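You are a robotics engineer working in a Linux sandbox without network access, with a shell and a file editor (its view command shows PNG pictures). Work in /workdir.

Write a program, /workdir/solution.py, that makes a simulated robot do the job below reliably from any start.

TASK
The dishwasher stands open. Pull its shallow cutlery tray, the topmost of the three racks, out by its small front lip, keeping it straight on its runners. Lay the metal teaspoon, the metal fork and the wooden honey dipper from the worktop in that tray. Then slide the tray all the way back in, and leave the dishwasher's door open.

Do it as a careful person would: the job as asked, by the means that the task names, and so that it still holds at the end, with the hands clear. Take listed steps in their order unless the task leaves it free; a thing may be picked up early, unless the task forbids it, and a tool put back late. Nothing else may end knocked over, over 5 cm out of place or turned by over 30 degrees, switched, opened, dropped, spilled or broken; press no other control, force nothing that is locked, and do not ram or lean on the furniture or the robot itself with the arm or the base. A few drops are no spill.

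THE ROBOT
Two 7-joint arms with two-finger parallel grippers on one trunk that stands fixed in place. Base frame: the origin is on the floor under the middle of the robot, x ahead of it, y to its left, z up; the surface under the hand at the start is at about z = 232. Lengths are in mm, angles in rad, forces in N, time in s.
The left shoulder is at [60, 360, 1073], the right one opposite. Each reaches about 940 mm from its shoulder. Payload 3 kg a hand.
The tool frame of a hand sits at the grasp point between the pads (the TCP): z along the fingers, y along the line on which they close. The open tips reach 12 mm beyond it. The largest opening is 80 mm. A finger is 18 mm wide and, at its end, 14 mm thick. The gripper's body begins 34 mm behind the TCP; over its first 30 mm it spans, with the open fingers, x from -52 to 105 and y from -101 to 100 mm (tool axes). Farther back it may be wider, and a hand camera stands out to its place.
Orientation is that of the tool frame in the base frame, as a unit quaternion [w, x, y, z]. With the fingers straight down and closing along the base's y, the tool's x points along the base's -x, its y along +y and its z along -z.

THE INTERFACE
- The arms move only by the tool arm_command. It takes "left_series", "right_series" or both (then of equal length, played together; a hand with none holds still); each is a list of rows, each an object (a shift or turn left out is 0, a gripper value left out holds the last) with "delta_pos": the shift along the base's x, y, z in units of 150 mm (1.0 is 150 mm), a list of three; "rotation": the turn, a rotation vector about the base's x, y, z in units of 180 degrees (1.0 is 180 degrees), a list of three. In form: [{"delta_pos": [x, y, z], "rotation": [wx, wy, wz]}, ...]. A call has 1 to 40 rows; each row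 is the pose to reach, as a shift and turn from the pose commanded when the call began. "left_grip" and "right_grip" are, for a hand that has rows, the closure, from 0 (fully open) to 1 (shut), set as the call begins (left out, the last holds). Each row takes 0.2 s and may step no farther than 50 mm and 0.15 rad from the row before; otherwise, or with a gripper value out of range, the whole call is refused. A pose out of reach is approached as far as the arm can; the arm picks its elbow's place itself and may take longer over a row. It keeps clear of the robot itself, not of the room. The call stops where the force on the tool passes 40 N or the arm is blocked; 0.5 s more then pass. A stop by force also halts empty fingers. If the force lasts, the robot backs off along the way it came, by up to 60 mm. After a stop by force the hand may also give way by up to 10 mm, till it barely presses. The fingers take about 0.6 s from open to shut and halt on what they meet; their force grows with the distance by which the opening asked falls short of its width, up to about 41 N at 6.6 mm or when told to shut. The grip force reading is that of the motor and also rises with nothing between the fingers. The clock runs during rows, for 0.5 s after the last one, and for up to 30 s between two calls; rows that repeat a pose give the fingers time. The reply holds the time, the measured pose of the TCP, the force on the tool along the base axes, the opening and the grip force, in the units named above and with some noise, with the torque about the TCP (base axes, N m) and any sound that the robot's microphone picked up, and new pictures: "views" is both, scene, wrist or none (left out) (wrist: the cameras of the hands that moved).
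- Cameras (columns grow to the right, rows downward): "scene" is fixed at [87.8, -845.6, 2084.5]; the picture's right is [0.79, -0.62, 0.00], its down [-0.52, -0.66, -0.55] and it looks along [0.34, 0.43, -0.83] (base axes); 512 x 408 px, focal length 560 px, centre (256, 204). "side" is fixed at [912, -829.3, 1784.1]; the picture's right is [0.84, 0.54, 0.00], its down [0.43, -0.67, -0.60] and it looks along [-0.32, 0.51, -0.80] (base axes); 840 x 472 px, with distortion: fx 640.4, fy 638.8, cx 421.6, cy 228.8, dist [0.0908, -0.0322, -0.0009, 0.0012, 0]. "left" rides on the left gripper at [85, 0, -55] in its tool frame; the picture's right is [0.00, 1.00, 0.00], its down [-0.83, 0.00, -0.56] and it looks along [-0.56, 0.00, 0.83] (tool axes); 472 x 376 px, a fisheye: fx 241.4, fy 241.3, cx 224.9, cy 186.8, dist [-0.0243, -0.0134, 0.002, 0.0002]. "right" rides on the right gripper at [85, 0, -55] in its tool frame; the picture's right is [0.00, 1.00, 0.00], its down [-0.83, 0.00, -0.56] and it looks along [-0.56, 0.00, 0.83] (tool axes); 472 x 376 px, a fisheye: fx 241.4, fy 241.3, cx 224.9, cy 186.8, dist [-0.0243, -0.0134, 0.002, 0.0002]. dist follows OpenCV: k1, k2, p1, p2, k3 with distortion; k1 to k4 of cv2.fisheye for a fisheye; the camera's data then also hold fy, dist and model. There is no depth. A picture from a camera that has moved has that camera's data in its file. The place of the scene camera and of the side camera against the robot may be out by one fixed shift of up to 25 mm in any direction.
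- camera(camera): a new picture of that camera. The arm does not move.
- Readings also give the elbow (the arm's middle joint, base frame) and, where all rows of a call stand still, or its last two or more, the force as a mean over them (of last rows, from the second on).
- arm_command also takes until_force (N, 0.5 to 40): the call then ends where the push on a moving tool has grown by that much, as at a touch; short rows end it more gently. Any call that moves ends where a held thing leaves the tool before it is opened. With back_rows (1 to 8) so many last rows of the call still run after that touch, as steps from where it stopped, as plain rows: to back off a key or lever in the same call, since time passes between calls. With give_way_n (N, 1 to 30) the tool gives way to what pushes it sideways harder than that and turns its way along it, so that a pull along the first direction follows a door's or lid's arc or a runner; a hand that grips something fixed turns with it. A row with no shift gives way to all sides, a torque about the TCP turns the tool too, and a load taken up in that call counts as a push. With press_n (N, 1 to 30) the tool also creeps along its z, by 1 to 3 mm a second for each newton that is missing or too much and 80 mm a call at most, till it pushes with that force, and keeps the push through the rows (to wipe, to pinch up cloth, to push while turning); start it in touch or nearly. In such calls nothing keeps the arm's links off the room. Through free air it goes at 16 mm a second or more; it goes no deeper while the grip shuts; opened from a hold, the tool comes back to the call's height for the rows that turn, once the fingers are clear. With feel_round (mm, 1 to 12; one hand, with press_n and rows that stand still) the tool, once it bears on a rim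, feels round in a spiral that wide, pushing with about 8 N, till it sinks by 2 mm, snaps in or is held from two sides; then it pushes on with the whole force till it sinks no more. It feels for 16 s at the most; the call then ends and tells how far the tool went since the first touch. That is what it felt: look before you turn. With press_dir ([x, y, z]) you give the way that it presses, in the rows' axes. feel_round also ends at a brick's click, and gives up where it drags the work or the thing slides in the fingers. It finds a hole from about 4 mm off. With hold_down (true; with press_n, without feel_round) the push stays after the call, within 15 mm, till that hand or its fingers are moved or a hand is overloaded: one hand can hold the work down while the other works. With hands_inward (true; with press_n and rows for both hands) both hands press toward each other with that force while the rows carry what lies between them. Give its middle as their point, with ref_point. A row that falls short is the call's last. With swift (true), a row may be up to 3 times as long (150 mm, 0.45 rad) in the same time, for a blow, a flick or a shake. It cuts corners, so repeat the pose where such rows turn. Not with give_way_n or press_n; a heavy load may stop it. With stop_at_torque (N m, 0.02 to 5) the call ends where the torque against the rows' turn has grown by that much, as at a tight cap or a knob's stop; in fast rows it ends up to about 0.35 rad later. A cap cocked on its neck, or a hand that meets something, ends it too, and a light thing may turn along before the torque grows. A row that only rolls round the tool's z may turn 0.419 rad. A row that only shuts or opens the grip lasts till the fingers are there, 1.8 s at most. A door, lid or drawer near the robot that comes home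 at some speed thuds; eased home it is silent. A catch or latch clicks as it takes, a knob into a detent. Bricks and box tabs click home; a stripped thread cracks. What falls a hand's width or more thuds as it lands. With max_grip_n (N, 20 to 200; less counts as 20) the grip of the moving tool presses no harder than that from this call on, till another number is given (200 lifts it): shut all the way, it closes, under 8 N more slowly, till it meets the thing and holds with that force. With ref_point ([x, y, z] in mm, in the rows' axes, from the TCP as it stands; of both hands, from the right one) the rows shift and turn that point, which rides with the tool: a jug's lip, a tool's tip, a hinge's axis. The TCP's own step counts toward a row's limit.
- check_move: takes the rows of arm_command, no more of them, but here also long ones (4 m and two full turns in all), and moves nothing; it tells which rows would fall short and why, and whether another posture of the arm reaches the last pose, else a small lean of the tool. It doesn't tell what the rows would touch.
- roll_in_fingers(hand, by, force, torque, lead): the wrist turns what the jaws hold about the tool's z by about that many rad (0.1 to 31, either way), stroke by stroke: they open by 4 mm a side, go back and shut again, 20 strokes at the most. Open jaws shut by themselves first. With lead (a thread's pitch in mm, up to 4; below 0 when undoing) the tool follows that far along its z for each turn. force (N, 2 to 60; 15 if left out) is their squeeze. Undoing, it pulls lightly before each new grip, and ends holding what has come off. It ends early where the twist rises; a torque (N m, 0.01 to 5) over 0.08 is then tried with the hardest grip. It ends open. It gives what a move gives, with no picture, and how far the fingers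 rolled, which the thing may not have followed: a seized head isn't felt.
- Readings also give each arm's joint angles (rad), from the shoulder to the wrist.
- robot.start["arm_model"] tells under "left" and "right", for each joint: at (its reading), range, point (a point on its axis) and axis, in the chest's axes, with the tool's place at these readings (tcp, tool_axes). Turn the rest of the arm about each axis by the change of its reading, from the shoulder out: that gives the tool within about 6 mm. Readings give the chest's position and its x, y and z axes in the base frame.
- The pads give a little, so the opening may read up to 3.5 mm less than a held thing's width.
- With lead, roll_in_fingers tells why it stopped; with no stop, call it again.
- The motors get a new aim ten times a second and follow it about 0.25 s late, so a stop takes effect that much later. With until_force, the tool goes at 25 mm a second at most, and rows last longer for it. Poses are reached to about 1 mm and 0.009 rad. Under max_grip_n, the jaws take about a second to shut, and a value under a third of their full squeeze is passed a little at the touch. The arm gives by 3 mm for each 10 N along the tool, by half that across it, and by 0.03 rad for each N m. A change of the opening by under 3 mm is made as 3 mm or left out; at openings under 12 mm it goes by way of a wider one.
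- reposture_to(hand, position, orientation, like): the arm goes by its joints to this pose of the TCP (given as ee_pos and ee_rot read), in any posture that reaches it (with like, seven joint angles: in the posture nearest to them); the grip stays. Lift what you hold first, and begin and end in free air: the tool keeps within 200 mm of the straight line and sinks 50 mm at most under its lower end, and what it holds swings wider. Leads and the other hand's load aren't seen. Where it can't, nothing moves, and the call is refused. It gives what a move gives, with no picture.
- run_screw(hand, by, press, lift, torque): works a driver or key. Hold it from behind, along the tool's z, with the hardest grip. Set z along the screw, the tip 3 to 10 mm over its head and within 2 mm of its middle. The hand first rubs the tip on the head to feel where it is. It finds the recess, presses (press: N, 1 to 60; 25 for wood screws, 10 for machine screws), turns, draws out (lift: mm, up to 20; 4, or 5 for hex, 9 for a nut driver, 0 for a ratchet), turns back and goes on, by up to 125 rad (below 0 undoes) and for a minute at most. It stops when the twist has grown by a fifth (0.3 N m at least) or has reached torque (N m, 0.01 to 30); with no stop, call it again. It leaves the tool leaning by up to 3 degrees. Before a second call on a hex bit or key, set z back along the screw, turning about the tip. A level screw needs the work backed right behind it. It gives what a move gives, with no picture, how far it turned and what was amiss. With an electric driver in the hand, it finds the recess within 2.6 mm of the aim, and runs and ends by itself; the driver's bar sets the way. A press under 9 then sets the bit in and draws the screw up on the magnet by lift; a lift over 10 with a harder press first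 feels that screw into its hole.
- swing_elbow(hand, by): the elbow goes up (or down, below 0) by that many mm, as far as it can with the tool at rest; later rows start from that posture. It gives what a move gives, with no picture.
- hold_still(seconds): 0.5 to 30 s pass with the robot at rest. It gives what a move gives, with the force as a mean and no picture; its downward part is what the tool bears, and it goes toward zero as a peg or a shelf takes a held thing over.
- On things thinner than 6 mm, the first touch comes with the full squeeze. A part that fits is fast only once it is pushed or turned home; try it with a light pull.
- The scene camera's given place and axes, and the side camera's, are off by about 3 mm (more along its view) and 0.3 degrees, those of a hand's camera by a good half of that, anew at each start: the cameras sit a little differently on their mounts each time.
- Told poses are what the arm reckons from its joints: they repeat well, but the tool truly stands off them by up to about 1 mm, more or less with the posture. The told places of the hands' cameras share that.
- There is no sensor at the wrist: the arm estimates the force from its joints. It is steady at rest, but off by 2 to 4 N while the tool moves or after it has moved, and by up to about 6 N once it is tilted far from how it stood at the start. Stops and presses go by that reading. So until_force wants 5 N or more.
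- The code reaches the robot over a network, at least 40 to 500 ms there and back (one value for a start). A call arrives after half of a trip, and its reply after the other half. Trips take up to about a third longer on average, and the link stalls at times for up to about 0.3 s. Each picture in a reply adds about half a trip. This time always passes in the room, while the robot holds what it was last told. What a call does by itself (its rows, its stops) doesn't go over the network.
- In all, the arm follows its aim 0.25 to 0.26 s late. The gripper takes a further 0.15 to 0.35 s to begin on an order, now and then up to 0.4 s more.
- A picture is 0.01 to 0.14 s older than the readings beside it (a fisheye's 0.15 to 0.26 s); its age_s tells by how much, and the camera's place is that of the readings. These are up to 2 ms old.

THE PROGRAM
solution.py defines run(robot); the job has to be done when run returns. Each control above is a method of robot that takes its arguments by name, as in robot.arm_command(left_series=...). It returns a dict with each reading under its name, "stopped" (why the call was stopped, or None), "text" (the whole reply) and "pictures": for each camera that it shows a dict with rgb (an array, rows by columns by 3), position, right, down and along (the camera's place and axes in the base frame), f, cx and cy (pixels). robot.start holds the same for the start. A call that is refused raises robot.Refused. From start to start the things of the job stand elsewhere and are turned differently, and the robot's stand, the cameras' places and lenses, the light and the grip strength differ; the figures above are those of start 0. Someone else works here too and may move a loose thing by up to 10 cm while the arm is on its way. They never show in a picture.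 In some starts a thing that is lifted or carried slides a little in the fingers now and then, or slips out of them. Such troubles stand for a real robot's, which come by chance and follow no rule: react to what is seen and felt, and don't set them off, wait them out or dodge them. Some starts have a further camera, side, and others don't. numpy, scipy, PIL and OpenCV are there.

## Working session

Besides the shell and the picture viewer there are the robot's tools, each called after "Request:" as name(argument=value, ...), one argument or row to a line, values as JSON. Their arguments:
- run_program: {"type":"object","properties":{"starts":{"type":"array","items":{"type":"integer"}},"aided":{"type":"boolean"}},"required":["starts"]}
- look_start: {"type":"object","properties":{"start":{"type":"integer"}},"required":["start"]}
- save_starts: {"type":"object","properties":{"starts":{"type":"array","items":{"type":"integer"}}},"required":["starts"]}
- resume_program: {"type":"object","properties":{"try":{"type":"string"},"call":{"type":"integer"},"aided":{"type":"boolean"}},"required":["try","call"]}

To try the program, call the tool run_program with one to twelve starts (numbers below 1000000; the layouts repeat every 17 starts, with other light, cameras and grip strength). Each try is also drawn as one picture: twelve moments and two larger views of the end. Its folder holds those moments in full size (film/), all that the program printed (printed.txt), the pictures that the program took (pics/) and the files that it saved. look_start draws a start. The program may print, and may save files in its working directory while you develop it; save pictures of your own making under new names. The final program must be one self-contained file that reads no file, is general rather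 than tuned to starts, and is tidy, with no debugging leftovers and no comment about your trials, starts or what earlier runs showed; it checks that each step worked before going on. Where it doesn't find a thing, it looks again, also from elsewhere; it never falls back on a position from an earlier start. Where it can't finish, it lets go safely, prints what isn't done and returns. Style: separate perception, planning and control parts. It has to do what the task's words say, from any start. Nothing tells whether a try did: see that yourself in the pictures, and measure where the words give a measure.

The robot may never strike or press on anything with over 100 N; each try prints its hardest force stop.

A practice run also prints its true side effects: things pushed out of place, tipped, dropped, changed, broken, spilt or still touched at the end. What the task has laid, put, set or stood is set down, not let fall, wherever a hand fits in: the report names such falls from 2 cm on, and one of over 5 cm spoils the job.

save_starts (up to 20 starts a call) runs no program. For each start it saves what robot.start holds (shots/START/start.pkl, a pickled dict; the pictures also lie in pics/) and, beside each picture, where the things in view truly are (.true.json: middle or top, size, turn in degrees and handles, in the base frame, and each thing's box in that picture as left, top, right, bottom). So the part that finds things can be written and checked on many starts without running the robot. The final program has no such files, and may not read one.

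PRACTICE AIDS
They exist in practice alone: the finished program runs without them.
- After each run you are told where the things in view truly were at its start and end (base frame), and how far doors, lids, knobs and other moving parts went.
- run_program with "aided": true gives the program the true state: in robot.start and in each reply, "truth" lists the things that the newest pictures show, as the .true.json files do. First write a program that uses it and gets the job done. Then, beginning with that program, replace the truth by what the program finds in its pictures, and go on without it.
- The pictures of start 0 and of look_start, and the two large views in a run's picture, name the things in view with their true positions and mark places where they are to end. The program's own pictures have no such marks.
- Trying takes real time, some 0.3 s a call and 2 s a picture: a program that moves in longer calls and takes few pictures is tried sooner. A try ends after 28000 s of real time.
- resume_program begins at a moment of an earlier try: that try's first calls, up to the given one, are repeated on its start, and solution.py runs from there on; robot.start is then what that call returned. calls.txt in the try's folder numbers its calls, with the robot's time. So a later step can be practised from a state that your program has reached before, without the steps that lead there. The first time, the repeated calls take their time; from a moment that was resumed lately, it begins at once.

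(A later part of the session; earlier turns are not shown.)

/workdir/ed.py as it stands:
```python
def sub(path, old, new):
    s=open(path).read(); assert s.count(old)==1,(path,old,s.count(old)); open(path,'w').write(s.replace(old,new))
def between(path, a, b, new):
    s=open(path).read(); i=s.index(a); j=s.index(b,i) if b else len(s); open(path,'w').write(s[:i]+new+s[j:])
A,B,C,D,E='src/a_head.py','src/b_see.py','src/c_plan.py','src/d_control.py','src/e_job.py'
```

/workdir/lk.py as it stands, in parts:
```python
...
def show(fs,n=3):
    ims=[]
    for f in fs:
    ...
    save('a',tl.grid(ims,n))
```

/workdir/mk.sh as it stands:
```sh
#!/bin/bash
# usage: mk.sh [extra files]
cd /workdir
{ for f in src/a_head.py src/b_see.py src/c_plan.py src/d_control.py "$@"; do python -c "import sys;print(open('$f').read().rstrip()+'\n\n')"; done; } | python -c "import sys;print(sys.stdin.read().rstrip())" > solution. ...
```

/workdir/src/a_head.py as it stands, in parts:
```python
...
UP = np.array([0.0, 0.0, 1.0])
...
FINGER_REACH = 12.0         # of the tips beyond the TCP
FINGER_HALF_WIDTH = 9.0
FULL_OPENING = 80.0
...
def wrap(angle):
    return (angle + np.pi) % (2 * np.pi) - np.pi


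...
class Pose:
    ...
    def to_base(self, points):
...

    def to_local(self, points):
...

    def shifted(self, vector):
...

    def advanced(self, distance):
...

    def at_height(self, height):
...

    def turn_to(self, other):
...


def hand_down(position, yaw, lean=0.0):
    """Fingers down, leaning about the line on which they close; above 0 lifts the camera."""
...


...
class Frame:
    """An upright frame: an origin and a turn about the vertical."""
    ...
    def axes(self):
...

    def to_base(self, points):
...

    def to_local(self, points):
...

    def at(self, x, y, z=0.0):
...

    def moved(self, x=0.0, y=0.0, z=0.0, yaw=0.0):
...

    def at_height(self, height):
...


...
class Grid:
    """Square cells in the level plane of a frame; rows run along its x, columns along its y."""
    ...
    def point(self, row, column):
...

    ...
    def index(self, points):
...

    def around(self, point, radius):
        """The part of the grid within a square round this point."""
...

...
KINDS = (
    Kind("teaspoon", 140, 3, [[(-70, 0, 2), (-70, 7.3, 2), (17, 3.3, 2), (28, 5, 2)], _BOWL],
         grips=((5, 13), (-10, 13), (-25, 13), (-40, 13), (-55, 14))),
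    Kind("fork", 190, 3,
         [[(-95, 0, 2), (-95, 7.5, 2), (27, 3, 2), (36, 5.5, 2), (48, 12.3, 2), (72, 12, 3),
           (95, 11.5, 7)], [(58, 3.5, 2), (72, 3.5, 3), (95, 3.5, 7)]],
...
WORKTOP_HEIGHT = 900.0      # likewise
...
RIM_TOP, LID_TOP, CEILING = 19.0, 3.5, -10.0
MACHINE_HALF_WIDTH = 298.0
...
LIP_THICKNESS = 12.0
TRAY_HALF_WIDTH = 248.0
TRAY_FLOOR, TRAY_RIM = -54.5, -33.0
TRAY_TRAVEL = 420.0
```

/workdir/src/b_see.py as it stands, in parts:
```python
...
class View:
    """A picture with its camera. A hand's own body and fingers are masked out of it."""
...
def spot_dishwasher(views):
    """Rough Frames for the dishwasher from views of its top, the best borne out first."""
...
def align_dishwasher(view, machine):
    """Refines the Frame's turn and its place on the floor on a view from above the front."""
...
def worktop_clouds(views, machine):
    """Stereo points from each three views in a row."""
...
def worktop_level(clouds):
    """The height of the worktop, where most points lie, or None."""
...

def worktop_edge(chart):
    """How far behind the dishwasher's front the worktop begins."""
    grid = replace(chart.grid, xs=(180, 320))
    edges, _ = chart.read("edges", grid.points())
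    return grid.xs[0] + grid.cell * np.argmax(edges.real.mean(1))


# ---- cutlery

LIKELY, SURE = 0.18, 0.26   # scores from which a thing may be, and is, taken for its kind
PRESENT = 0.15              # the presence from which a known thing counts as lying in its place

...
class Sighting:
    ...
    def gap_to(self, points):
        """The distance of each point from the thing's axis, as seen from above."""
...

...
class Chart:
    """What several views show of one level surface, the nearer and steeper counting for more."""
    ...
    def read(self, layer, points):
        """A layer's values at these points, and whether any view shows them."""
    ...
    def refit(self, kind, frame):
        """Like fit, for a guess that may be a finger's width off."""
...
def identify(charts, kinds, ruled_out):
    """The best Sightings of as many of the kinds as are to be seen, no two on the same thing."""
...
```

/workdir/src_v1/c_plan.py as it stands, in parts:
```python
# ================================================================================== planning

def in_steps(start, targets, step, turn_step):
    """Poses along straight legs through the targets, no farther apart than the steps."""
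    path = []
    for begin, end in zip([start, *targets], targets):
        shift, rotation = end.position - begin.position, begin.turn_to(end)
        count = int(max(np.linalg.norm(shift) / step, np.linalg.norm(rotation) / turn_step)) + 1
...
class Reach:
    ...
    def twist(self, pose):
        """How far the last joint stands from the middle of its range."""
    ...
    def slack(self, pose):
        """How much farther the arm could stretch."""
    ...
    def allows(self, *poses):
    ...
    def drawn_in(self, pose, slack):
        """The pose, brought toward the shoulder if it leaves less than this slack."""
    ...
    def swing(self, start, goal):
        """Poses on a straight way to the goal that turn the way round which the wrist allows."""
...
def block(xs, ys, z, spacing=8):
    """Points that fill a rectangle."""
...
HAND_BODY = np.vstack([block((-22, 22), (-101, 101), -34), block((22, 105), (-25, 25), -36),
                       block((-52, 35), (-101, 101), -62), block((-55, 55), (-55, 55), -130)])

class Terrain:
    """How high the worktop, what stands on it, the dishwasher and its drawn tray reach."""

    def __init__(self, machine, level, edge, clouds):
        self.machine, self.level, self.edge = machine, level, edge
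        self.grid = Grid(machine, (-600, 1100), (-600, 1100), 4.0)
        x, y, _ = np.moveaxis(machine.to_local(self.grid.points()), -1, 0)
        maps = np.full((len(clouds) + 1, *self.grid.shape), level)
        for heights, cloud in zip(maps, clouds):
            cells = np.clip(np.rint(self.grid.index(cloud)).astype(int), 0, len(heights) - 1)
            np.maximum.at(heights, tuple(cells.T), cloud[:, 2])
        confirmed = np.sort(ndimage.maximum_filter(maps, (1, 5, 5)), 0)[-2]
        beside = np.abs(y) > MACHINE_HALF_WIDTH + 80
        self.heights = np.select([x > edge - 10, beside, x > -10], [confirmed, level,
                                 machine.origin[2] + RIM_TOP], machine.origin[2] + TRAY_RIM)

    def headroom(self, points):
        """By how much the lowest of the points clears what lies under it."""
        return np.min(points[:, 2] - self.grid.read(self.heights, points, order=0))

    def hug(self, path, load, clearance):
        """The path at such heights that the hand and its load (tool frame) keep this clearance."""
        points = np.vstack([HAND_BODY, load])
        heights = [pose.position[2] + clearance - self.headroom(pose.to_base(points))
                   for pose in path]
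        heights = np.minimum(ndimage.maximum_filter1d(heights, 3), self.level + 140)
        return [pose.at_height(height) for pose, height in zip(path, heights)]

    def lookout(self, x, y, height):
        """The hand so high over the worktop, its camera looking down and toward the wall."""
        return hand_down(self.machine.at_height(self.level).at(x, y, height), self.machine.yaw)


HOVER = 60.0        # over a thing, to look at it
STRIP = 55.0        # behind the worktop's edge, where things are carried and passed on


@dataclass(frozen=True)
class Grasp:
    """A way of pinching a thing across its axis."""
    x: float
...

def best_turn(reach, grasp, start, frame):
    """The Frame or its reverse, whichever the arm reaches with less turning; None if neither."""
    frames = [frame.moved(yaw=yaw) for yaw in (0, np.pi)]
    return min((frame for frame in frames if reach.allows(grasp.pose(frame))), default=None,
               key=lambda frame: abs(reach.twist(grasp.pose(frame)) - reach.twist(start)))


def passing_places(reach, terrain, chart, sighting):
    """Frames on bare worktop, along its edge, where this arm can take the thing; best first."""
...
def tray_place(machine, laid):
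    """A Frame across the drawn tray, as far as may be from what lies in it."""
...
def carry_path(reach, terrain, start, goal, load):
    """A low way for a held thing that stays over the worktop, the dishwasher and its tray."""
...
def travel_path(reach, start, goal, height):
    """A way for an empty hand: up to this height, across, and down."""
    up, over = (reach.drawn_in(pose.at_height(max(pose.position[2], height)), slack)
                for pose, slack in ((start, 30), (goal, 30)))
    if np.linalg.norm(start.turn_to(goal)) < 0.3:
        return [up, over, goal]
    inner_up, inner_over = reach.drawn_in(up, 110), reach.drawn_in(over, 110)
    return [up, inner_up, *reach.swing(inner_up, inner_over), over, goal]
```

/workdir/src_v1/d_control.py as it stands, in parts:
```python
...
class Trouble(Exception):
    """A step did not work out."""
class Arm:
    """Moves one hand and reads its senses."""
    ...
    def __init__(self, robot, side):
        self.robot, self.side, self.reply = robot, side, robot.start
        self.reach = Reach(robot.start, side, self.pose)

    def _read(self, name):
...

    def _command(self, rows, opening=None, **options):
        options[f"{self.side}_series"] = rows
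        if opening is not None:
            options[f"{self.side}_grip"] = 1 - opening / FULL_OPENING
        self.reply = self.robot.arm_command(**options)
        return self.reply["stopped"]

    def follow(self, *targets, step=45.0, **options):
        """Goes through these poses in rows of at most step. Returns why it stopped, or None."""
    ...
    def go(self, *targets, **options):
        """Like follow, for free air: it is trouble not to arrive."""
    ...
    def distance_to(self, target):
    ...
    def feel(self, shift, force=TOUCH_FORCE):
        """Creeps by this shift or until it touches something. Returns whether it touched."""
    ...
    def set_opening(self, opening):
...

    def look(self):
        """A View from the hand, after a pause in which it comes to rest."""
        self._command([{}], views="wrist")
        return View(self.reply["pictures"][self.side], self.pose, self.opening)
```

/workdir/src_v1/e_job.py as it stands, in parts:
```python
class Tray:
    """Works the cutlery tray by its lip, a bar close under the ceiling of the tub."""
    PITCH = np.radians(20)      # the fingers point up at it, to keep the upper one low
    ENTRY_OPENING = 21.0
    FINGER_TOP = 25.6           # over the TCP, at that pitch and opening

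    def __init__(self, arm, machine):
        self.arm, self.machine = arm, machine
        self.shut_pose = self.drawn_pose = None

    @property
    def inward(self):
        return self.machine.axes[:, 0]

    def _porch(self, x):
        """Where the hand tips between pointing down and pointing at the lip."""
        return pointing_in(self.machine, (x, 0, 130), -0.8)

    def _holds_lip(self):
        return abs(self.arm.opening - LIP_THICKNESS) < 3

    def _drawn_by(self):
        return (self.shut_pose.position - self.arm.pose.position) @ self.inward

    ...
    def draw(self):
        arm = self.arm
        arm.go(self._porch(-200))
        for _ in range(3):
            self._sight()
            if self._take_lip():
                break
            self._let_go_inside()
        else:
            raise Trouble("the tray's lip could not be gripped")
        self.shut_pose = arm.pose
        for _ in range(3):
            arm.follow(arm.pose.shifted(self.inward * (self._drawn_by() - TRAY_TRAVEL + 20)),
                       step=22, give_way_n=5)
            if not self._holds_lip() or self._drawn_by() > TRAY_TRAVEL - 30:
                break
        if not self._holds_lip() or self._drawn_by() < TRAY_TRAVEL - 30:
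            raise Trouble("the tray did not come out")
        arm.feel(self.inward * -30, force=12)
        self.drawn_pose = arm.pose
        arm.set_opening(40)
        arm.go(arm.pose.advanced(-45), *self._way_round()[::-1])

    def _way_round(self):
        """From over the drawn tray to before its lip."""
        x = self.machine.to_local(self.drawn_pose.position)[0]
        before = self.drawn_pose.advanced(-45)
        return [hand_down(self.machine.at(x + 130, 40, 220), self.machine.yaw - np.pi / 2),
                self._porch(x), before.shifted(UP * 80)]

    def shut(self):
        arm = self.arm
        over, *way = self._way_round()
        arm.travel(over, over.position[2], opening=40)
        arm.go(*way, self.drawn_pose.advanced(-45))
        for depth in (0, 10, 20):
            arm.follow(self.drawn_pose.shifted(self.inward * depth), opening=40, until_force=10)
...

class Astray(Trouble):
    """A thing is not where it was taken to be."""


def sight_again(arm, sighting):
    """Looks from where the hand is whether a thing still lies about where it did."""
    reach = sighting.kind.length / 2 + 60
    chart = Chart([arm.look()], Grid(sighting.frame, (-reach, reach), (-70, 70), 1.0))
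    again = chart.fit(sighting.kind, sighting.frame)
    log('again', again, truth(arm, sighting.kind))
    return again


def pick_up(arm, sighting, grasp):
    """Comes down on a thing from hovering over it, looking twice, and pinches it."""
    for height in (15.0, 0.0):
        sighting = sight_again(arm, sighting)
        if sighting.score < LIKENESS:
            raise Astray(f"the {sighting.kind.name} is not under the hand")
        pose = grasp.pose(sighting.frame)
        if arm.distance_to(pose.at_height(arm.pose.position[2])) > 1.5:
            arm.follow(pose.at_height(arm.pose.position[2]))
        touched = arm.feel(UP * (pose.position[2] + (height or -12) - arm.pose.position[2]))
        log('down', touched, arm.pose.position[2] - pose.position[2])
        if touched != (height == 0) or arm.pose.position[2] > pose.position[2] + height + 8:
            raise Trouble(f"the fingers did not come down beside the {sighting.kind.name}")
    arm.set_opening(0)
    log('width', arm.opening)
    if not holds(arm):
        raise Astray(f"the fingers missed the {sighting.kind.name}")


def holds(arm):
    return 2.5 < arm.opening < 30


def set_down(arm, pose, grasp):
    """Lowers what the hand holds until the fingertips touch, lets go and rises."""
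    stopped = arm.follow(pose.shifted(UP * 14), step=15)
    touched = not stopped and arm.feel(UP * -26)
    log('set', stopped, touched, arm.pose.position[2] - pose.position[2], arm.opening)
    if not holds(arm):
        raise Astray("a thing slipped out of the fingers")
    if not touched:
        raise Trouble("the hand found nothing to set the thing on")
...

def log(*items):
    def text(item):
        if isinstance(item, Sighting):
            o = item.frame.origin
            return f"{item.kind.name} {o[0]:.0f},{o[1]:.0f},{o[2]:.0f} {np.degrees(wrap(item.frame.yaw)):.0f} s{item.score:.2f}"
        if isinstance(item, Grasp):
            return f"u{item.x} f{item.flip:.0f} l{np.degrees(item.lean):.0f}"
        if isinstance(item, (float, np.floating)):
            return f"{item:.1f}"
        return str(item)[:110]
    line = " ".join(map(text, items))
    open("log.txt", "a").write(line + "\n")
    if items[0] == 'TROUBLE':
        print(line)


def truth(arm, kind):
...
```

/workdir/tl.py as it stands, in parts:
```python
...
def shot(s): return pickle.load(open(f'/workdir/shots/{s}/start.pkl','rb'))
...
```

```bash
cd /workdir && python - <<'EOF'
from ed import *
sub(B,'PRESENT = 0.15 ','PRESENT = 0.16 ')
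between(C,'class Terrain:','def best_turn(','''class Terrain:
    """How high the worktop, what stands on it, the dishwasher and its drawn tray reach."""

    def __init__(self, machine, level, edge):
        self.machine, self.level, self.edge = machine, level, edge
        self.grid = Grid(machine, (-600, 1100), (-600, 1100), 4.0)
        x, y, _ = np.moveaxis(machine.to_local(self.grid.points()), -1, 0)
        self.on_worktop = x > edge - 10
        self.heights = np.select([self.on_worktop | (np.abs(y) > MACHINE_HALF_WIDTH + 80), x > -10],
                                 [level, machine.origin[2] + RIM_TOP], machine.origin[2] + TRAY_RIM)

    def add(self, clouds):
        """Takes in what at least two clouds of stereo points show standing on the worktop."""
        maps = np.zeros((len(clouds) + 2, *self.grid.shape))
        for heights, cloud in zip(maps, clouds):
            cells = np.clip(np.rint(self.grid.index(cloud)).astype(int), 0, len(heights) - 1)
            np.maximum.at(heights, tuple(cells.T), cloud[:, 2])
        confirmed = np.sort(ndimage.maximum_filter(maps, (1, 5, 5)), 0)[-2]
        self.heights = np.maximum(self.heights, confirmed * self.on_worktop)

    @property
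    def surfaces(self):
        """Grids over what a thing may lie on: the worktop, the dishwasher's lid, the tray's floor."""
        machine, lid, tray = self.machine, MACHINE_HALF_WIDTH + 20, TRAY_HALF_WIDTH + 20
        return (Grid(machine.at_height(self.level), (self.edge - 90, 800), (-250, 850), 1.0),
                Grid(machine.moved(z=LID_TOP), (-50, self.edge + 20), (-lid, lid), 1.0),
                Grid(machine.moved(z=TRAY_FLOOR), (-TRAY_TRAVEL, 30), (-tray, tray), 1.0))

    def headroom(self, points):
        """By how much the lowest of the points clears what lies under it."""
        return np.min(points[:, 2] - self.grid.read(self.heights, points, order=0))

    def hug(self, path, load, clearance):
        """The path at such heights that the hand and its load (tool frame) keep this clearance."""
        points = np.vstack([HAND_BODY, load])
        heights = [pose.position[2] + clearance - self.headroom(pose.to_base(points))
                   for pose in path]
        heights = np.minimum(ndimage.maximum_filter1d(heights, 3), self.level + CRUISE)
        return [pose.at_height(height) for pose, height in zip(path, heights)]


def survey_lookouts(reach, machine, shift):
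    """Poses on a zigzag over the worktop left of the dishwasher, looking toward the wall."""
    over = machine.at_height(WORKTOP_HEIGHT + 220)
    poses = [hand_down(over.at(330 + 80 * (k % 2) - shift, y - shift), machine.yaw)
             for k, y in enumerate(range(620, 150, -50))]
    return [pose for pose in poses if reach.allows(pose)]


def close_lookouts(reach, terrain, place):
    """Poses on a short zigzag, looking at a place from the shoulder's side."""
    bearing = np.arctan2(*(place - reach.shoulder)[1::-1])
    over = Frame(place, bearing).at_height(terrain.level + CRUISE)
    middle = reach.drawn_in(hand_down(over.at(-40, 0), bearing), 30)
    return [middle.shifted(over.axes @ shift)
            for shift in ((-50, 66, 0), (0, 22, 0), (-50, -22, 0), (-5, -66, 0))]


@dataclass(frozen=True)
class Grasp:
    """A way of pinching a thing across its axis. Jaws set askew turn it into line as they shut."""
    x: float
    width: float
    flip: float
    lean: float
    skew: float = 0.0

    @property
    def opening(self):
        span = self.width + 2 * FINGER_HALF_WIDTH * abs(np.sin(self.skew))
        return span / np.cos(self.skew) + 20

    def pose(self, frame):
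        """The hand on a thing at this Frame, the fingertips touching the surface."""
        pose = hand_down(frame.at(self.x, 0), frame.yaw + self.flip + self.skew, self.lean)
        return pose.advanced(-FINGER_REACH).shifted(UP * FINGER_HALF_WIDTH * abs(np.sin(self.lean)))

    def footprint(self, frame):
        """Where the open fingers come down."""
        pad = block((-12, 12), (self.opening / 2, self.opening / 2 + 17), 2, spacing=3)
        return frame.moved(self.x, yaw=self.skew).to_base(np.vstack([pad, pad * [1, -1, 1]]))

    def load(self, kind):
        """The thing's underside in the tool frame."""
        frame = Frame(np.zeros(3), 0.0)
        return self.pose(frame).to_local(block((-kind.length / 2, kind.length / 2), (-20, 20), 0))


def best_grasp(reach, terrain, sighting, others, failures):
    """The (cost, Grasp) that suits this arm best; the cost is infinite if it cannot reach."""
    best, frame = (np.inf, None), sighting.frame
    leans, skews = np.radians([0, 8, -8, 15, -15, 22, 30, 38]), np.radians([0, 25, -25, 50, -50])
    for skew, lean, (rank, grip), flip in product(skews, leans, enumerate(sighting.kind.grips),
                                                  (0, np.pi)):
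        grasp = Grasp(*grip, flip, lean, skew)
        cost = (rank + 7 * abs(lean) + 14 * abs(skew)
                + sum(1.5 * (failure.x == grasp.x) + 1.5 * (failure == grasp) for failure in failures))
        pose = grasp.pose(frame)
        if cost > best[0] or not reach.allows(pose, pose.shifted(UP * HOVER)):
            continue
        footprint = grasp.footprint(frame)
        headroom = terrain.headroom(pose.to_base(HAND_BODY))
        gap = min((other.gap_to(footprint).min() for other in others), default=np.inf)
        cost += (0.2 * abs(reach.twist(pose)) + np.clip(0.6 * (15 - headroom), 0, 30)
                 + np.clip(16 - gap, 0, 20) + 20 * (not terrain.bears(frame.at(grasp.x, 0)))
                 + 15 * sighting.chart.read("clutter", footprint)[0].mean())
        best = min(best, (cost, grasp), key=lambda option: option[0])
    return best


''')
sub(C,'''    def headroom(self, points):''','''    def bears(self, point):
        """Whether the surface at a point's level goes on under it, well within its edge."""
        x, _, z = self.machine.to_local(point)
        return x > self.edge + 10 if point[2] > self.level - 30 else x > 0 or z < LID_TOP - 30

    def headroom(self, points):''')
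sub(C,'''# ================================================================================== planning
''','''# ================================================================================== planning

CRUISE = 140.0      # over the worktop, for an empty hand on its way
HOVER = 60.0        # over a thing, to look at it
STRIP = 55.0        # behind the worktop's edge, where things are carried and passed on

''')
sub(C,'''    return [up, inner_up, *reach.swing(inner_up, inner_over), over, goal]
''','''    return [up, inner_up, *reach.swing(inner_up, inner_over), over, goal]
''')
sub(D,'''    def _command(self''','''    @property
    def holding(self):
        """Whether the fingers are shut on something."""
        return self.gripping and self.opening > 2.5

    def _command(self''')
sub(D,'''self.robot, self.side, self.reply = robot, side, robot.start
''','''self.robot, self.side, self.reply = robot, side, robot.start
        self.gripping = False
''')
sub(D,'''            options[f"{self.side}_grip"] = 1 - opening / FULL_OPENING
''','''            options[f"{self.side}_grip"] = 1 - opening / FULL_OPENING
            self.gripping = opening == 0
''')
sub(D,'''    def look(self):''','''    def let_go(self):
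        """Sets down what hangs in the fingers, if anything, and draws the hand back."""
        downward = self.pose.axes[2, 2] < -0.5
        if self.holding:
            if downward:
                self.feel(UP * -200)
            self.set_opening(self.opening + (16 if downward else 7))
        self.follow(self.pose.shifted(UP * HOVER) if downward else self.pose.advanced(-HOVER), step=20)

    def look(self):''')
sub(E,'''        arm.go(arm.pose.advanced(-45), *self._way_round()[::-1])

    def _way_round(self):
        """From over the drawn tray to before its lip."""
        x = self.machine.to_local(self.drawn_pose.position)[0]
        before = self.drawn_pose.advanced(-45)
        return [hand_down(self.machine.at(x + 130, 40, 220), self.machine.yaw - np.pi / 2),
                self._porch(x), before.shifted(UP * 80)]

    def shut(self):
        arm = self.arm
        over, *way = self._way_round()
        arm.travel(over, over.position[2], opening=40)
        arm.go(*way, self.drawn_pose.advanced(-45))
''','''        arm.go(*self._way_round()[::-1], self.overhead)

    @property
    def overhead(self):
        """A pose over the drawn tray."""
        return hand_down(self.machine.at(-240, 40, 220), self.machine.yaw - np.pi / 2)

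    def _way_round(self):
        """From over the drawn tray to before its lip."""
        before = self.drawn_pose.advanced(-45)
        return [self._porch(self.machine.to_local(self.drawn_pose.position)[0]),
                before.shifted(UP * 80), before]

    def shut(self):
        """Pushes the tray home; the hand starts overhead."""
        arm = self.arm
        arm.go(*self._way_round(), opening=40)
''')
sub(E,'''        return abs(self.arm.opening - LIP_THICKNESS) < 3''','''        return self.arm.holding and abs(self.arm.opening - LIP_THICKNESS) < 3''')
between(E,'class Astray(','def log(','''def sight_again(arm, sighting):
    """Looks from where the hand is whether a thing lies where it is taken to."""
    half = sighting.kind.length / 2 + 60
    chart = Chart([arm.look()], Grid(sighting.frame, (-half, half), (-70, 70), 1.0))
    again = chart.refit(sighting.kind, sighting.frame)
    log('again', again, truth(arm, sighting.kind))  #DEV
    if again.presence < PRESENT:
        raise Trouble(f"the {sighting.kind.name} is not under the hand")
    return again


def pick_up(arm, sighting, grasp):
    """Comes down on a thing from hovering over it, looking twice, and pinches it."""
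    for height in (15.0, 0.0):
        sighting = sight_again(arm, sighting)
        pose = grasp.pose(sighting.frame)
        if arm.distance_to(pose.at_height(arm.pose.position[2])) > 1.5:
            arm.follow(pose.at_height(arm.pose.position[2]))
        touched = arm.feel(UP * (pose.position[2] + (height or -12) - arm.pose.position[2]))
        log('down', touched, arm.pose.position[2] - pose.position[2])  #DEV
        if touched != (height == 0) or arm.pose.position[2] > pose.position[2] + height + 8:
            raise Trouble(f"the fingers did not come down beside the {sighting.kind.name}")
    arm.set_opening(0)
    log('width', arm.opening)  #DEV
    if abs(arm.opening - grasp.width) > 4:
        raise Trouble(f"the fingers missed the {sighting.kind.name}")


def set_down(arm, pose, grasp):
    """Lowers what the hand holds until the fingertips touch, lets go and rises."""
    touched = not arm.follow(pose.shifted(UP * 14), step=15) and arm.feel(UP * -26)
    log('set', touched, arm.pose.position[2] - pose.position[2], arm.opening)  #DEV
    if touched and arm.holding and arm.pose.position[2] > pose.position[2] + 6:
        arm.feel(UP * -14)
    if not (touched and arm.holding):
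        raise Trouble("the thing was not set down")
    arm.set_opening(grasp.opening - 4)
    arm.go(pose.shifted(UP * HOVER), step=20)


# ======================================================================================= job

class Job:
    PASSING_COST = 3.5      # in the units of best_grasp
    ATTEMPTS = 20

    def __init__(self, robot):
        self.robot = robot
        self.left, self.right = Arm(robot, "left"), Arm(robot, "right")
        self.at_work = self.left
        self.tray = self.terrain = None
        self.sightings, self.laid, self.mistaken = {}, {}, []
        self.failures = {(arm, kind): [] for arm in (self.left, self.right) for kind in KINDS}

    # ---- moving about

    def park(self, arm):
        rest = (self.tray.overhead if arm is self.right
                else hand_down(arm.reach.shoulder + [360, 60, 70], 0.0))
        if arm.distance_to(rest) > 10:
            arm.travel(rest, WORKTOP_HEIGHT + CRUISE)

    def travel(self, arm, goal, **options):
        """Sends a hand somewhere, once the other is out of its way."""
        if arm is not self.at_work:
            self.park(self.at_work)
            self.at_work = arm
        arm.travel(goal, WORKTOP_HEIGHT + CRUISE, **options)

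    def views_from(self, arm, poses):
        views = []
        for pose in poses:
            self.travel(arm, pose, opening=0)
            views.append(arm.look())
        return views

    # ---- finding

    def find_dishwasher(self):
        hands = {arm.side: arm.pose for arm in (self.left, self.right)}
        views = [View(picture, hands.get(name))
                 for name, picture in self.robot.start["pictures"].items()]
        for guess in spot_dishwasher(views)[:6]:
            pose = hand_down(guess.at(-90, 40, 280), guess.yaw)
            if not self.right.reach.allows(pose):
                continue
            self.travel(self.right, pose)
            view = self.right.look()
            for machine in spot_dishwasher([view])[:1]:
                if np.linalg.norm(machine.origin - guess.origin) < 130:
                    self.tray = Tray(self.right, align_dishwasher(view, machine))
                    return
        raise Trouble("the dishwasher was not found")

    @property
    def missing(self):
        return [kind for kind in KINDS if kind not in self.sightings and kind not in self.laid]

    def others(self, kind):
        return [other for other in (self.sightings | self.laid).values() if other.kind is not kind]

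    def note(self, charts):
        """Takes note of the missing things that these charts show."""
        found = identify(charts, self.missing, self.others(None) + self.mistaken)
        self.sightings.update({sighting.kind: sighting for sighting in found})
        for sighting in found:  #DEV
            log('seen', sighting)  #DEV
        return found

    def survey(self, shift):
        """Looks over the worktop with the left hand, and more closely at what is doubtful."""
        machine = self.tray.machine
        views = self.views_from(self.left, survey_lookouts(self.left.reach, machine, shift))
        clouds = worktop_clouds(views, machine)
        if not self.terrain:
            level = worktop_level(clouds)
            if level is None:
                return
            self.terrain = Terrain(machine, level, worktop_edge(views, machine.at_height(level)))
        self.terrain.add(clouds)
        log('survey', len(views), self.terrain.level, self.terrain.edge)  #DEV
        for sighting in self.note([Chart(views, self.terrain.surfaces[0])]):
            if sighting.score < SURE:
                del self.sightings[sighting.kind]
                self.look_about(sighting.frame.origin)
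                if sighting.kind in self.missing:
                    self.mistaken.append(sighting)

    def look_about(self, place):
        """Looks closely at all surfaces round a place, with the hand that reaches it better."""
        arm = max((self.left, self.right), key=lambda arm: arm.reach.slack(hand_down(place, 0.0)))
        log('about', arm.side, self.tray.machine.to_local(place).round())  #DEV
        views = self.views_from(arm, close_lookouts(arm.reach, self.terrain, place))
        self.terrain.add(worktop_clouds(views, self.tray.machine))
        grids = [surface.around(place, 280) for surface in self.terrain.surfaces]
        self.note([Chart(views, grid) for grid in grids if min(grid.shape) > 80])

    def searches(self):
        """Yields after each of a series of looks that cover all places, from new angles each round."""
        for shift in (0, 40, -30):
            self.survey(shift)
            yield
            for x, y in ((330, 150), (100, 100), (-190, 0), (100, -120), (450, 350), (450, 650)):
                if self.terrain:
                    self.look_about(self.tray.machine.at(x + shift, y + shift))
                    yield

    # ---- loading

    def next_move(self):
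        """The (arm, Sighting, Grasp) that is easiest now, or None. Forgets what is out of reach."""
        moves = []
        for kind, sighting in list(self.sightings.items()):
            options = []
            for arm, extra in ((self.right, 0), (self.left, self.PASSING_COST)):
                cost, grasp = best_grasp(arm.reach, self.terrain, sighting, self.others(kind),
                                         self.failures[arm, kind])
                if grasp and (arm is self.right or sighting.frame.origin[2] > self.terrain.level - 30):
                    options.append((cost + extra, arm, sighting, grasp))
            if not options:
                log('out of reach', sighting)  #DEV
                self.mistaken.append(self.sightings.pop(kind))
            moves += options
        if moves:  #DEV
            cost, *move = min(moves, key=lambda move: move[0])  #DEV
            log('move', cost, move[0].side, move[1].kind.name, move[2])  #DEV
        return min(moves, key=lambda move: move[0])[1:] if moves else None

    def places_for(self, arm, sighting):
        if arm is self.right:
            return [tray_place(self.tray.machine, self.others(sighting.kind))]
        machine, edge = self.tray.machine, self.terrain.edge
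        lookout = hand_down(machine.at_height(self.terrain.level).at(edge + 100, 480, 220), machine.yaw)
        chart = Chart(self.views_from(arm, [arm.reach.drawn_in(lookout, 20)]), self.terrain.surfaces[0])
        return passing_places(self.right.reach, self.terrain, chart, sighting)

    def transfer(self, arm, sighting, grasp):
        """Takes a thing to the tray with the right hand, or toward it with the left."""
        kind, pose, hold = sighting.kind, grasp.pose(sighting.frame), replace(grasp, skew=0.0)
        places = (best_turn(arm.reach, hold, pose, place) for place in self.places_for(arm, sighting))
        place = next(filter(None, places), None)
        if place is None:
            raise Trouble(f"there is no room to lay the {kind.name}")
        hover = self.terrain.hug([pose], grasp.load(kind), HOVER)[0]
        self.travel(arm, arm.reach.drawn_in(hover, 10), opening=grasp.opening)
        pick_up(arm, sighting, grasp)
        goal = hold.pose(place)
        stopped = arm.follow(*carry_path(arm.reach, self.terrain, arm.pose, goal, hold.load(kind)),
                             step=32)
        log('carried', stopped, arm.opening)  #DEV
        if stopped or not arm.holding:
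            raise Trouble(f"the {kind.name} did not arrive")
        set_down(arm, goal, hold)
        lying = sight_again(arm, replace(sighting, frame=place))
        (self.laid if arm is self.right else self.sightings)[kind] = lying

    def attempt(self, arm, sighting, grasp):
        """A transfer; if it goes wrong, the hand lets go and the thing is looked for."""
        del self.sightings[sighting.kind]
        try:
            self.transfer(arm, sighting, grasp)
        except Trouble as trouble:  #DEV
            log('TROUBLE', trouble, 'hand', arm.pose.position.round())  #DEV
            self.failures[arm, sighting.kind].append(grasp)
            arm.let_go()
            self.look_about(arm.pose.position)
            log('truth', truth(self.at_work, sighting.kind))  #DEV

    def load_tray(self):
        searches, attempts = self.searches(), 0
        while len(self.laid) < len(KINDS) and attempts < self.ATTEMPTS:
            move = self.next_move()
            if move:
                attempts += 1
                self.attempt(*move)
            elif next(searches, "exhausted"):
                break

    def shut_tray(self):
        self.travel(self.right, self.tray.overhead)
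        self.tray.shut()


def run(robot):
    job = Job(robot)
    try:
        job.find_dishwasher()
        job.tray.draw()
        job.load_tray()
        job.shut_tray()
    except (Trouble, robot.Refused) as trouble:
        print(f"Stopped, as {trouble}. Not done: sliding the tray in.")
        job.at_work.let_go()
    for kind in KINDS:
        if kind not in job.laid:
            print(f"Not done: laying the {kind.name} in the tray.")


''')
sub(E,'''{np.degrees(wrap(item.frame.yaw)):.0f} s{item.score:.2f}"''','''{np.degrees(wrap(item.frame.yaw)):.0f} s{item.score:.2f} p{item.presence:.2f}"''')
sub(E,'''l{np.degrees(item.lean):.0f}"''','''l{np.degrees(item.lean):.0f} k{np.degrees(item.skew):.0f}"''')
between(B,'def worktop_edge(','# ---- cutlery','''def worktop_edge(views, top):
    """How far behind the dishwasher's front the worktop begins; top is its Frame at that level."""
    grid = Grid(top, (180, 320), (0, 800), 1.0)
    edges, _ = Chart(views, grid).read("edges", grid.points())
    return grid.xs[0] + grid.cell * np.argmax(edges.real.mean(1))


''')
EOF
./mk.sh src/e_job.py && python -c "import solution" && grep -n "" runs/015_start41/calls.txt | sed -n '84,92p'; grep -n "" runs/015_start35/calls.txt | sed -n '74,86p'
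```

```text
84:84 211.1 s arm_command
85:85 216.5 s arm_command
86:86 217.6 s arm_command
87:87 219.0 s arm_command
88:88 220.5 s arm_command
89:89 224.8 s arm_command
90:90 225.9 s arm_command
91:91 228.1 s arm_command
92:92 229.2 s arm_command
74:74 175.3 s arm_command
75:75 178.8 s arm_command
76:76 180.0 s arm_command
77:77 181.5 s arm_command
78:78 182.3 s arm_command
79:79 186.1 s arm_command
80:80 190.8 s arm_command
81:81 191.6 s arm_command
82:82 196.4 s arm_command
83:83 197.2 s arm_command
84:84 200.9 s arm_command
85:85 202.2 s arm_command
86:86 206.8 s arm_command
```

```bash
cd /workdir && python - <<'EOF'
from ed import *
sub(E,'''    def note(self, charts):
        """Takes note of the missing things that these charts show."""
        found = identify(charts, self.missing, self.others(None) + self.mistaken)''','''    def note(self, charts, ruled_out=()):
        """Takes note of the missing things that these charts show."""
        found = identify(charts, self.missing, [*self.others(None), *ruled_out])''')
sub(E,"self.note([Chart(views, self.terrain.surfaces[0])]):","self.note([Chart(views, self.terrain.surfaces[0])], self.mistaken):")
EOF
./mk.sh src/e_job.py && python -c "import solution"
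```

```text
(no output)
```

Request:
run_program(
  starts=[35,41,36,49],
  aided=true,
)

```text
start 35: the program ran to its end; ended at 253 s after 105 calls; force stops 0; side effects: none; picture: runs/016_start35/film.png
truly, at the start (base frame, mm): dishwasher cutlery rack middle [969.0, -230.0, 734.0], slid to 0.0 (shut 0.0, open 420.0); teaspoon middle [742.0, 28.0, 901.0], turned 34.0 degrees; table fork middle [735.0, 141.0, 901.0], turned 45.0 degrees; honey dipper middle [629.0, 181.0, 909.0], turned -65.0 degrees
truly, at the end (base frame, mm): dishwasher cutlery rack middle [969.0, -230.0, 734.0], slid to 0.0 (shut 0.0, open 420.0); teaspoon middle [951.0, -209.0, 739.0], turned -45.0 degrees; table fork middle [846.0, -316.0, 739.0], turned 135.0 degrees; honey dipper middle [899.0, -261.0, 747.0], turned -45.0 degrees; kitchen tap spout middle [596.0, 820.0, 1203.0], turned to -46.0 degrees (shut -52.0, open 42.0)
truly, parts that move: dishwasher cutlery rack slides from 0 (shut) to 420 (open) mm: 0 at the start, 0 to 420 on the way, 0 at the end; kitchen tap spout turns from -52 (shut) to 42 (open) degrees: -46 at the start, -46 to -46 on the way, -46 at the end; drill direction switch slides from -5 (shut) to 5 (open) mm: 5 at the start, 5 to 5 on the way, 5 at the end; dishwasher upper rack slides from 0 (shut) to 420 (open) mm: 0 at the start, 0 to 0 on the way, 0 at the end; upper spray arm turns from 0 (shut) to 360 (open) degrees: 0 at the start, 0 to 0 on the way, 0 at the end; drill chuck turns from 0 (shut) to 360 (open) degrees: 0 at the start, 0 to 0 on the way, 0 at the end; drill battery catch turns from 0 (shut) to 10 (open) degrees: -0 at the start, -0 to -0 on the way, -0 at the end

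start 41: the program ran to its end; ended at 285 s after 114 calls; force stops 0; side effects: none; picture: runs/016_start41/film.png
truly, at the start (base frame, mm): teaspoon middle [834.0, -110.0, 901.0], turned 135.0 degrees; table fork middle [700.0, 177.0, 901.0], turned 45.0 degrees; honey dipper middle [608.0, 186.0, 909.0], turned -128.0 degrees; torx screw middle [789.0, -19.0, 901.0], turned 34.0 degrees; panel clip middle [878.0, 97.0, 903.0], turned 5.0 degrees; torx screw middle [889.0, 38.0, 901.0], turned 106.0 degrees
truly, at the end (base frame, mm): dishwasher cutlery rack middle [637.0, -492.0, 734.0], slid to 420.0 (shut 0.0, open 420.0); teaspoon middle [834.0, -110.0, 901.0], turned 135.0 degrees; dishwasher cutlery basket top [638.0, -490.0, 735.0], turned -45.0 degrees; table fork middle [618.0, -472.0, 739.0], turned -45.0 degrees; honey dipper middle [569.0, -529.0, 747.0], turned 134.0 degrees; torx screw middle [789.0, -19.0, 901.0], turned 34.0 degrees; torx screw middle [893.0, -62.0, 901.0], turned -113.0 degrees; torx screw middle [899.0, -16.0, 901.0], turned -160.0 degrees; torx screw middle [892.0, 10.0, 901.0], turned 153.0 degrees; driver bit middle [931.0, -42.0, 900.0], turned -17.0 degrees; torx screw middle [889.0, 38.0, 901.0], turned 106.0 degrees; stubby orange screwdriver middle [946.0, -10.0, 908.0], turned -37.0 degrees; drill direction switch middle [1009.0, -177.0, 1063.0], slid to 5.0 (shut -5.0, open 5.0); cordless drill middle [1016.0, -173.0, 1037.0], turned 68.0 degrees; panel clip middle [878.0, 97.0, 903.0], turned 5.0 degrees; drill battery middle [1016.0, -173.0, 922.0], turned 68.0 degrees
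truly, parts that move: drill direction switch slides from -5 (shut) to 5 (open) mm: 5 at the start, 5 to 5 on the way, 5 at the end; dishwasher upper rack slides from 0 (shut) to 420 (open) mm: 0 at the start, 0 to 0 on the way, 0 at the end; dishwasher cutlery rack slides from 0 (shut) to 420 (open) mm: 0 at the start, 0 to 420 on the way, 420 at the end; upper spray arm turns from 0 (shut) to 360 (open) degrees: 0 at the start, 0 to 0 on the way, 0 at the end; drill chuck turns from 0 (shut) to 360 (open) degrees: 0 at the start, 0 to 0 on the way, 0 at the end
TROUBLE the fingers did not come down beside the honey dipper hand [604. 178. 932.]
TROUBLE the right hand did not get where it was sent (None) hand [ 810. -129. 1038.]
TROUBLE the right hand did not get where it was sent (None) hand [ 798. -119. 1036.]
TROUBLE the right hand did not get where it was sent (None) hand [ 799. -116. 1038.]
Stopped, as row 1 steps farther than a row can; nothing moved. Not done: sliding the tray in.
Not done: laying the teaspoon in the tray.

start 36: the program ran to its end; ended at 281 s after 126 calls; force stops 0; side effects: none; picture: runs/016_start36/film.png
truly, at the start (base frame, mm): dishwasher cutlery rack middle [934.0, -195.0, 734.0], slid to 0.0 (shut 0.0, open 420.0); teaspoon middle [735.0, 55.0, 901.0], turned 27.0 degrees; table fork middle [605.0, 125.0, 901.0], turned 138.0 degrees; honey dipper middle [770.0, 261.0, 909.0], turned -50.0 degrees; torx screw middle [789.0, -19.0, 901.0], turned 34.0 degrees; panel clip middle [878.0, 96.0, 903.0], turned 5.0 degrees; torx screw middle [889.0, 38.0, 901.0], turned 106.0 degrees; torx screw middle [892.0, 10.0, 901.0], turned 153.0 degrees
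truly, at the end (base frame, mm): dishwasher cutlery rack middle [934.0, -195.0, 734.0], slid to 0.0 (shut 0.0, open 420.0); teaspoon middle [912.0, -170.0, 739.0], turned -46.0 degrees; table fork middle [869.0, -234.0, 739.0], turned 135.0 degrees; honey dipper middle [807.0, -278.0, 747.0], turned -46.0 degrees
truly, parts that move: dishwasher cutlery rack slides from 0 (shut) to 420 (open) mm: 0 at the start, 0 to 420 on the way, 0 at the end; drill direction switch slides from -5 (shut) to 5 (open) mm: 5 at the start, 5 to 5 on the way, 5 at the end; dishwasher upper rack slides from 0 (shut) to 420 (open) mm: 0 at the start, 0 to 0 on the way, 0 at the end; upper spray arm turns from 0 (shut) to 360 (open) degrees: 0 at the start, 0 to 0 on the way, 0 at the end; drill chuck turns from 0 (shut) to 360 (open) degrees: 0 at the start, 0 to 0 on the way, 0 at the end; drill battery catch turns from 0 (shut) to 10 (open) degrees: -0 at the start, -0 to -0 on the way, -0 at the end
TROUBLE the fingers did not come down beside the honey dipper hand [759. 269. 917.]

start 49: the program ran to its end; ended at 246 s after 105 calls; force stops 0; side effects: none; picture: runs/016_start49/film.png
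truly, at the start (base frame, mm): teaspoon middle [771.0, 78.0, 901.0], turned 45.0 degrees; table fork middle [830.0, 355.0, 901.0], turned -138.0 degrees; honey dipper middle [655.0, 131.0, 909.0], turned 37.0 degrees; panel clip middle [914.0, 61.0, 903.0], turned 5.0 degrees
truly, at the end (base frame, mm): dishwasher cutlery rack middle [969.0, -230.0, 734.0], slid to 0.0 (shut 0.0, open 420.0); teaspoon middle [904.0, -265.0, 739.0], turned -45.0 degrees; table fork middle [852.0, -320.0, 739.0], turned 135.0 degrees; honey dipper middle [956.0, -211.0, 747.0], turned -45.0 degrees
truly, parts that move: dishwasher upper rack slides from 0 (shut) to 420 (open) mm: 0 at the start, 0 to 0 on the way, 0 at the end; dishwasher cutlery rack slides from 0 (shut) to 420 (open) mm: 0 at the start, 0 to 420 on the way, 0 at the end; upper spray arm turns from 0 (shut) to 360 (open) degrees: 0 at the start, 0 to 0 on the way, 0 at the end; drill battery catch turns from 0 (shut) to 10 (open) degrees: -0 at the start, -0 to -0 on the way, -0 at the end; drill direction switch slides from -5 (shut) to 5 (open) mm: 5 at the start, 5 to 5 on the way, 5 at the end; drill chuck turns from 0 (shut) to 360 (open) degrees: 0 at the start, 0 to 0 on the way, 0 at the end; tap lever turns from 0 (shut) to 60 (open) degrees: -0 at the start, -0 to -0 on the way, -0 at the end; drill trigger slides from 0 (shut) to 8 (open) mm: -0 at the start, -0 to -0 on the way, -0 at the end
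```

```bash
cd /workdir && cut -c1-130 runs/016_start41/log.txt | grep -v -E "^(width|carried|set) "; echo; grep -B8 -A12 TROUBLE runs/016_start36/log.txt | cut -c1-130; grep -E "^(seen|move|about)" runs/016_start49/log.txt
```

```text
survey 6 899.2 246.0
seen teaspoon 835,-113,899 135 s0.47 p0.60
seen fork 701,176,899 45 s0.44 p0.56
seen honey dipper 607,182,899 -128 s0.33 p0.40
move 0.9 right honey dipper u10 f3 l0 k0
again honey dipper 609,186,899 -128 s0.53 p0.63 [([608.0, 186.0, 909.0], -128.0, 0)]
down True 21.3
TROUBLE the fingers did not come down beside the honey dipper hand [604. 178. 932.]
about left [311. 493. 202.]
seen honey dipper 650,214,899 -119 s0.26 p0.43
truth [([651.0, 214.0, 909.0], -123.0, 0)]
move 3.3 right fork u0 f3 l22 k0
again fork 699,177,899 44 s0.38 p0.39 [([700.0, 177.0, 901.0], 45.0, 0)]
down False 15.4
again fork 698,176,899 45 s0.45 p0.53 [([700.0, 177.0, 901.0], 45.0, 0)]
down True -2.2
again fork 617,-472,735 -45 s0.12 p0.33 [([618.0, -472.0, 739.0], -45.0, 0)]
move 4.5 right honey dipper u10 f3 l-15 k0
again honey dipper 652,215,899 -123 s0.56 p0.63 [([651.0, 214.0, 909.0], -123.0, 0)]
down False 15.2
again honey dipper 650,213,899 -123 s0.36 p0.46 [([651.0, 214.0, 909.0], -123.0, 0)]
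down True -1.9
again honey dipper 569,-531,735 134 s0.22 p0.38 [([569.0, -529.0, 747.0], 134.0, 0)]
move 7.1 right teaspoon u-10 f0 l30 k0
TROUBLE the right hand did not get where it was sent (None) hand [ 810. -129. 1038.]
about right [242. 128. 253.]
seen teaspoon 836,-112,899 134 s0.48 p0.60
truth [([834.0, -110.0, 901.0], 135.0, 0)]
move 4.9 right teaspoon u5 f0 l30 k0
TROUBLE the right hand did not get where it was sent (None) hand [ 798. -119. 1036.]
about right [240. 143. 254.]
seen teaspoon 836,-111,899 134 s0.46 p0.60
truth [([834.0, -110.0, 901.0], 135.0, 0)]
move 7.5 right teaspoon u5 f0 l38 k0
TROUBLE the right hand did not get where it was sent (None) hand [ 799. -116. 1038.]
about right [243. 144. 256.]

carried None 13.0
set True -0.2 13.0
again fork 574,-530,735 135 s0.15 p0.29 [([573.0, -530.0, 739.0], 135.0, 0)]
move 8.4 left honey dipper u-20 f0 l-15 k0
again honey dipper 769,256,895 -49 s0.32 p0.42 [([770.0, 261.0, 909.0], -50.0, 0)]
down False 15.3
again honey dipper 774,251,895 -49 s0.28 p0.43 [([770.0, 261.0, 909.0], -50.0, 0)]
down True 8.2
TROUBLE the fingers did not come down beside the honey dipper hand [759. 269. 917.]
about left [485. 448. 188.]
seen honey dipper 768,257,895 -48 s0.28 p0.42
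truth [([770.0, 261.0, 909.0], -50.0, 0)]
move 8.9 left honey dipper u-35 f0 l-8 k0
again honey dipper 768,256,895 -49 s0.31 p0.32 [([770.0, 261.0, 909.0], -50.0, 0)]
down False 15.3
again honey dipper 777,246,895 -48 s0.20 p0.34 [([770.0, 261.0, 909.0], -50.0, 0)]
down True 1.2
width 7.0
carried None 7.0
set True 1.4 7.0
again honey dipper 685,88,895 -46 s0.03 p0.37 [([673.0, 95.0, 909.0], -45.0, 0)]
seen teaspoon 772,78,899 45 s0.55 p0.64
seen fork 830,354,899 -138 s0.41 p0.51
seen honey dipper 656,130,899 37 s0.33 p0.41
move 2.1 right honey dipper u-5 f0 l0 k0
move 3.4 right teaspoon u-10 f0 l-15 k0
move 6.8 left fork u0 f3 l0 k0
move 0.9 right fork u0 f0 l0 k0
```

```bash
cd /workdir && ls runs/016_start41/pics | grep png | tr '\n' ' '; tail -32 runs/016_start41/calls.txt | tr '\n' ';' | sed 's/ arm_command//g'; python - <<'EOF'
from tb import *
s=shot(7); 
for side in ('right',):
    m=s['arm_model'][side]
    for k in m: print(k, np.round(np.array(m[k],float),3).tolist())
EOF
```

```text
000_left.png 000_right.png 000_scene.png 000_side.png 004_right.png 008_right.png 010_right.png 029_left.png 031_left.png 034_left.png 036_left.png 039_left.png 041_left.png 047_right.png 056_left.png 059_left.png 061_left.png 064_left.png 071_right.png 075_right.png 086_right.png 090_right.png 094_right.png 107_right.png 115_right.png 118_right.png 120_right.png 122_right.png 129_right.png 132_right.png 134_right.png 136_right.png 82 209.4 s;83 214.5 s;84 218.6 s;85 219.8 s;86 220.9 s;87 226.2 s;88 227.9 s;89 229.0 s;90 230.9 s;91 232.0 s;92 234.0 s;93 235.1 s;94 237.0 s;95 238.1 s;96 246.6 s;97 248.9 s;98 250.1 s;99 251.2 s;100 257.5 s;101 258.6 s;102 260.6 s;103 261.8 s;104 263.7 s;105 264.8 s;106 266.9 s;107 268.0 s;108 275.9 s;109 277.4 s;110 278.6 s;111 279.7 s;112 283.5 s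;113 285.1 s;at [0.012, -0.308, -0.009, 2.17, -0.003, 1.28, 0.002]
range [[-2.862, 2.862], [-1.728, 1.728], [-2.862, 2.862], [0.105, 3.037], [-2.862, 2.862], [-0.576, 3.124], [-3.648, 2.077]]
point [[60.0, -360.0, 0.0], [60.0, -360.0, 0.0], [-35.9, -361.1, 301.1], [42.7, -361.0, 326.1], [434.2, -359.7, 295.2], [434.2, -359.7, 295.2], [522.3, -359.4, 188.2]]
axis [[0.0, 0.0, 1.0], [-0.012, 1.0, 0.0], [-0.304, -0.004, 0.953], [-0.003, 1.0, 0.003], [0.958, 0.004, -0.286], [-0.004, 1.0, -0.0], [0.0, -0.0, -1.0]]
slides [0.0, 0.0, 0.0, 0.0, 0.0, 0.0, 0.0]
tcp [522.3, -359.4, 88.2]
tool_axes [[-1.0, -0.002, -0.0], [-0.002, 1.0, -0.0], [0.0, -0.0, -1.0]]
```

```bash
cd /workdir && cat > /tmp/p.py <<'EOF'
def run(robot):
    arm=Arm.__new__(Arm); arm.robot,arm.side,arm.reply,arm.gripping=robot,'right',robot.start,False
    print([k for k in robot.start]); print(robot.start['text'][:700])
    print(arm.pose.position, robot.start['right_joint angles'])
    fr=Frame(np.array([835.,-113,899]),np.radians(135))
    for g in (Grasp(-10,13,0,np.radians(30)),Grasp(5,13,0,np.radians(22))):
      for h in (140,60,0):
        pose=g.pose(fr).shifted(UP*h); o=arm.pose
        rows=[{"delta_pos": ((pose.position - o.position) / 150).tolist(), "rotation": (o.turn_to(pose) / np.pi).tolist()}]
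        r=robot.check_move(right_series=rows); print(h,{k:v for k,v in r.items() if k!='pictures'})
EOF
./mk.sh /tmp/p.py
```

```text
(no output)
```

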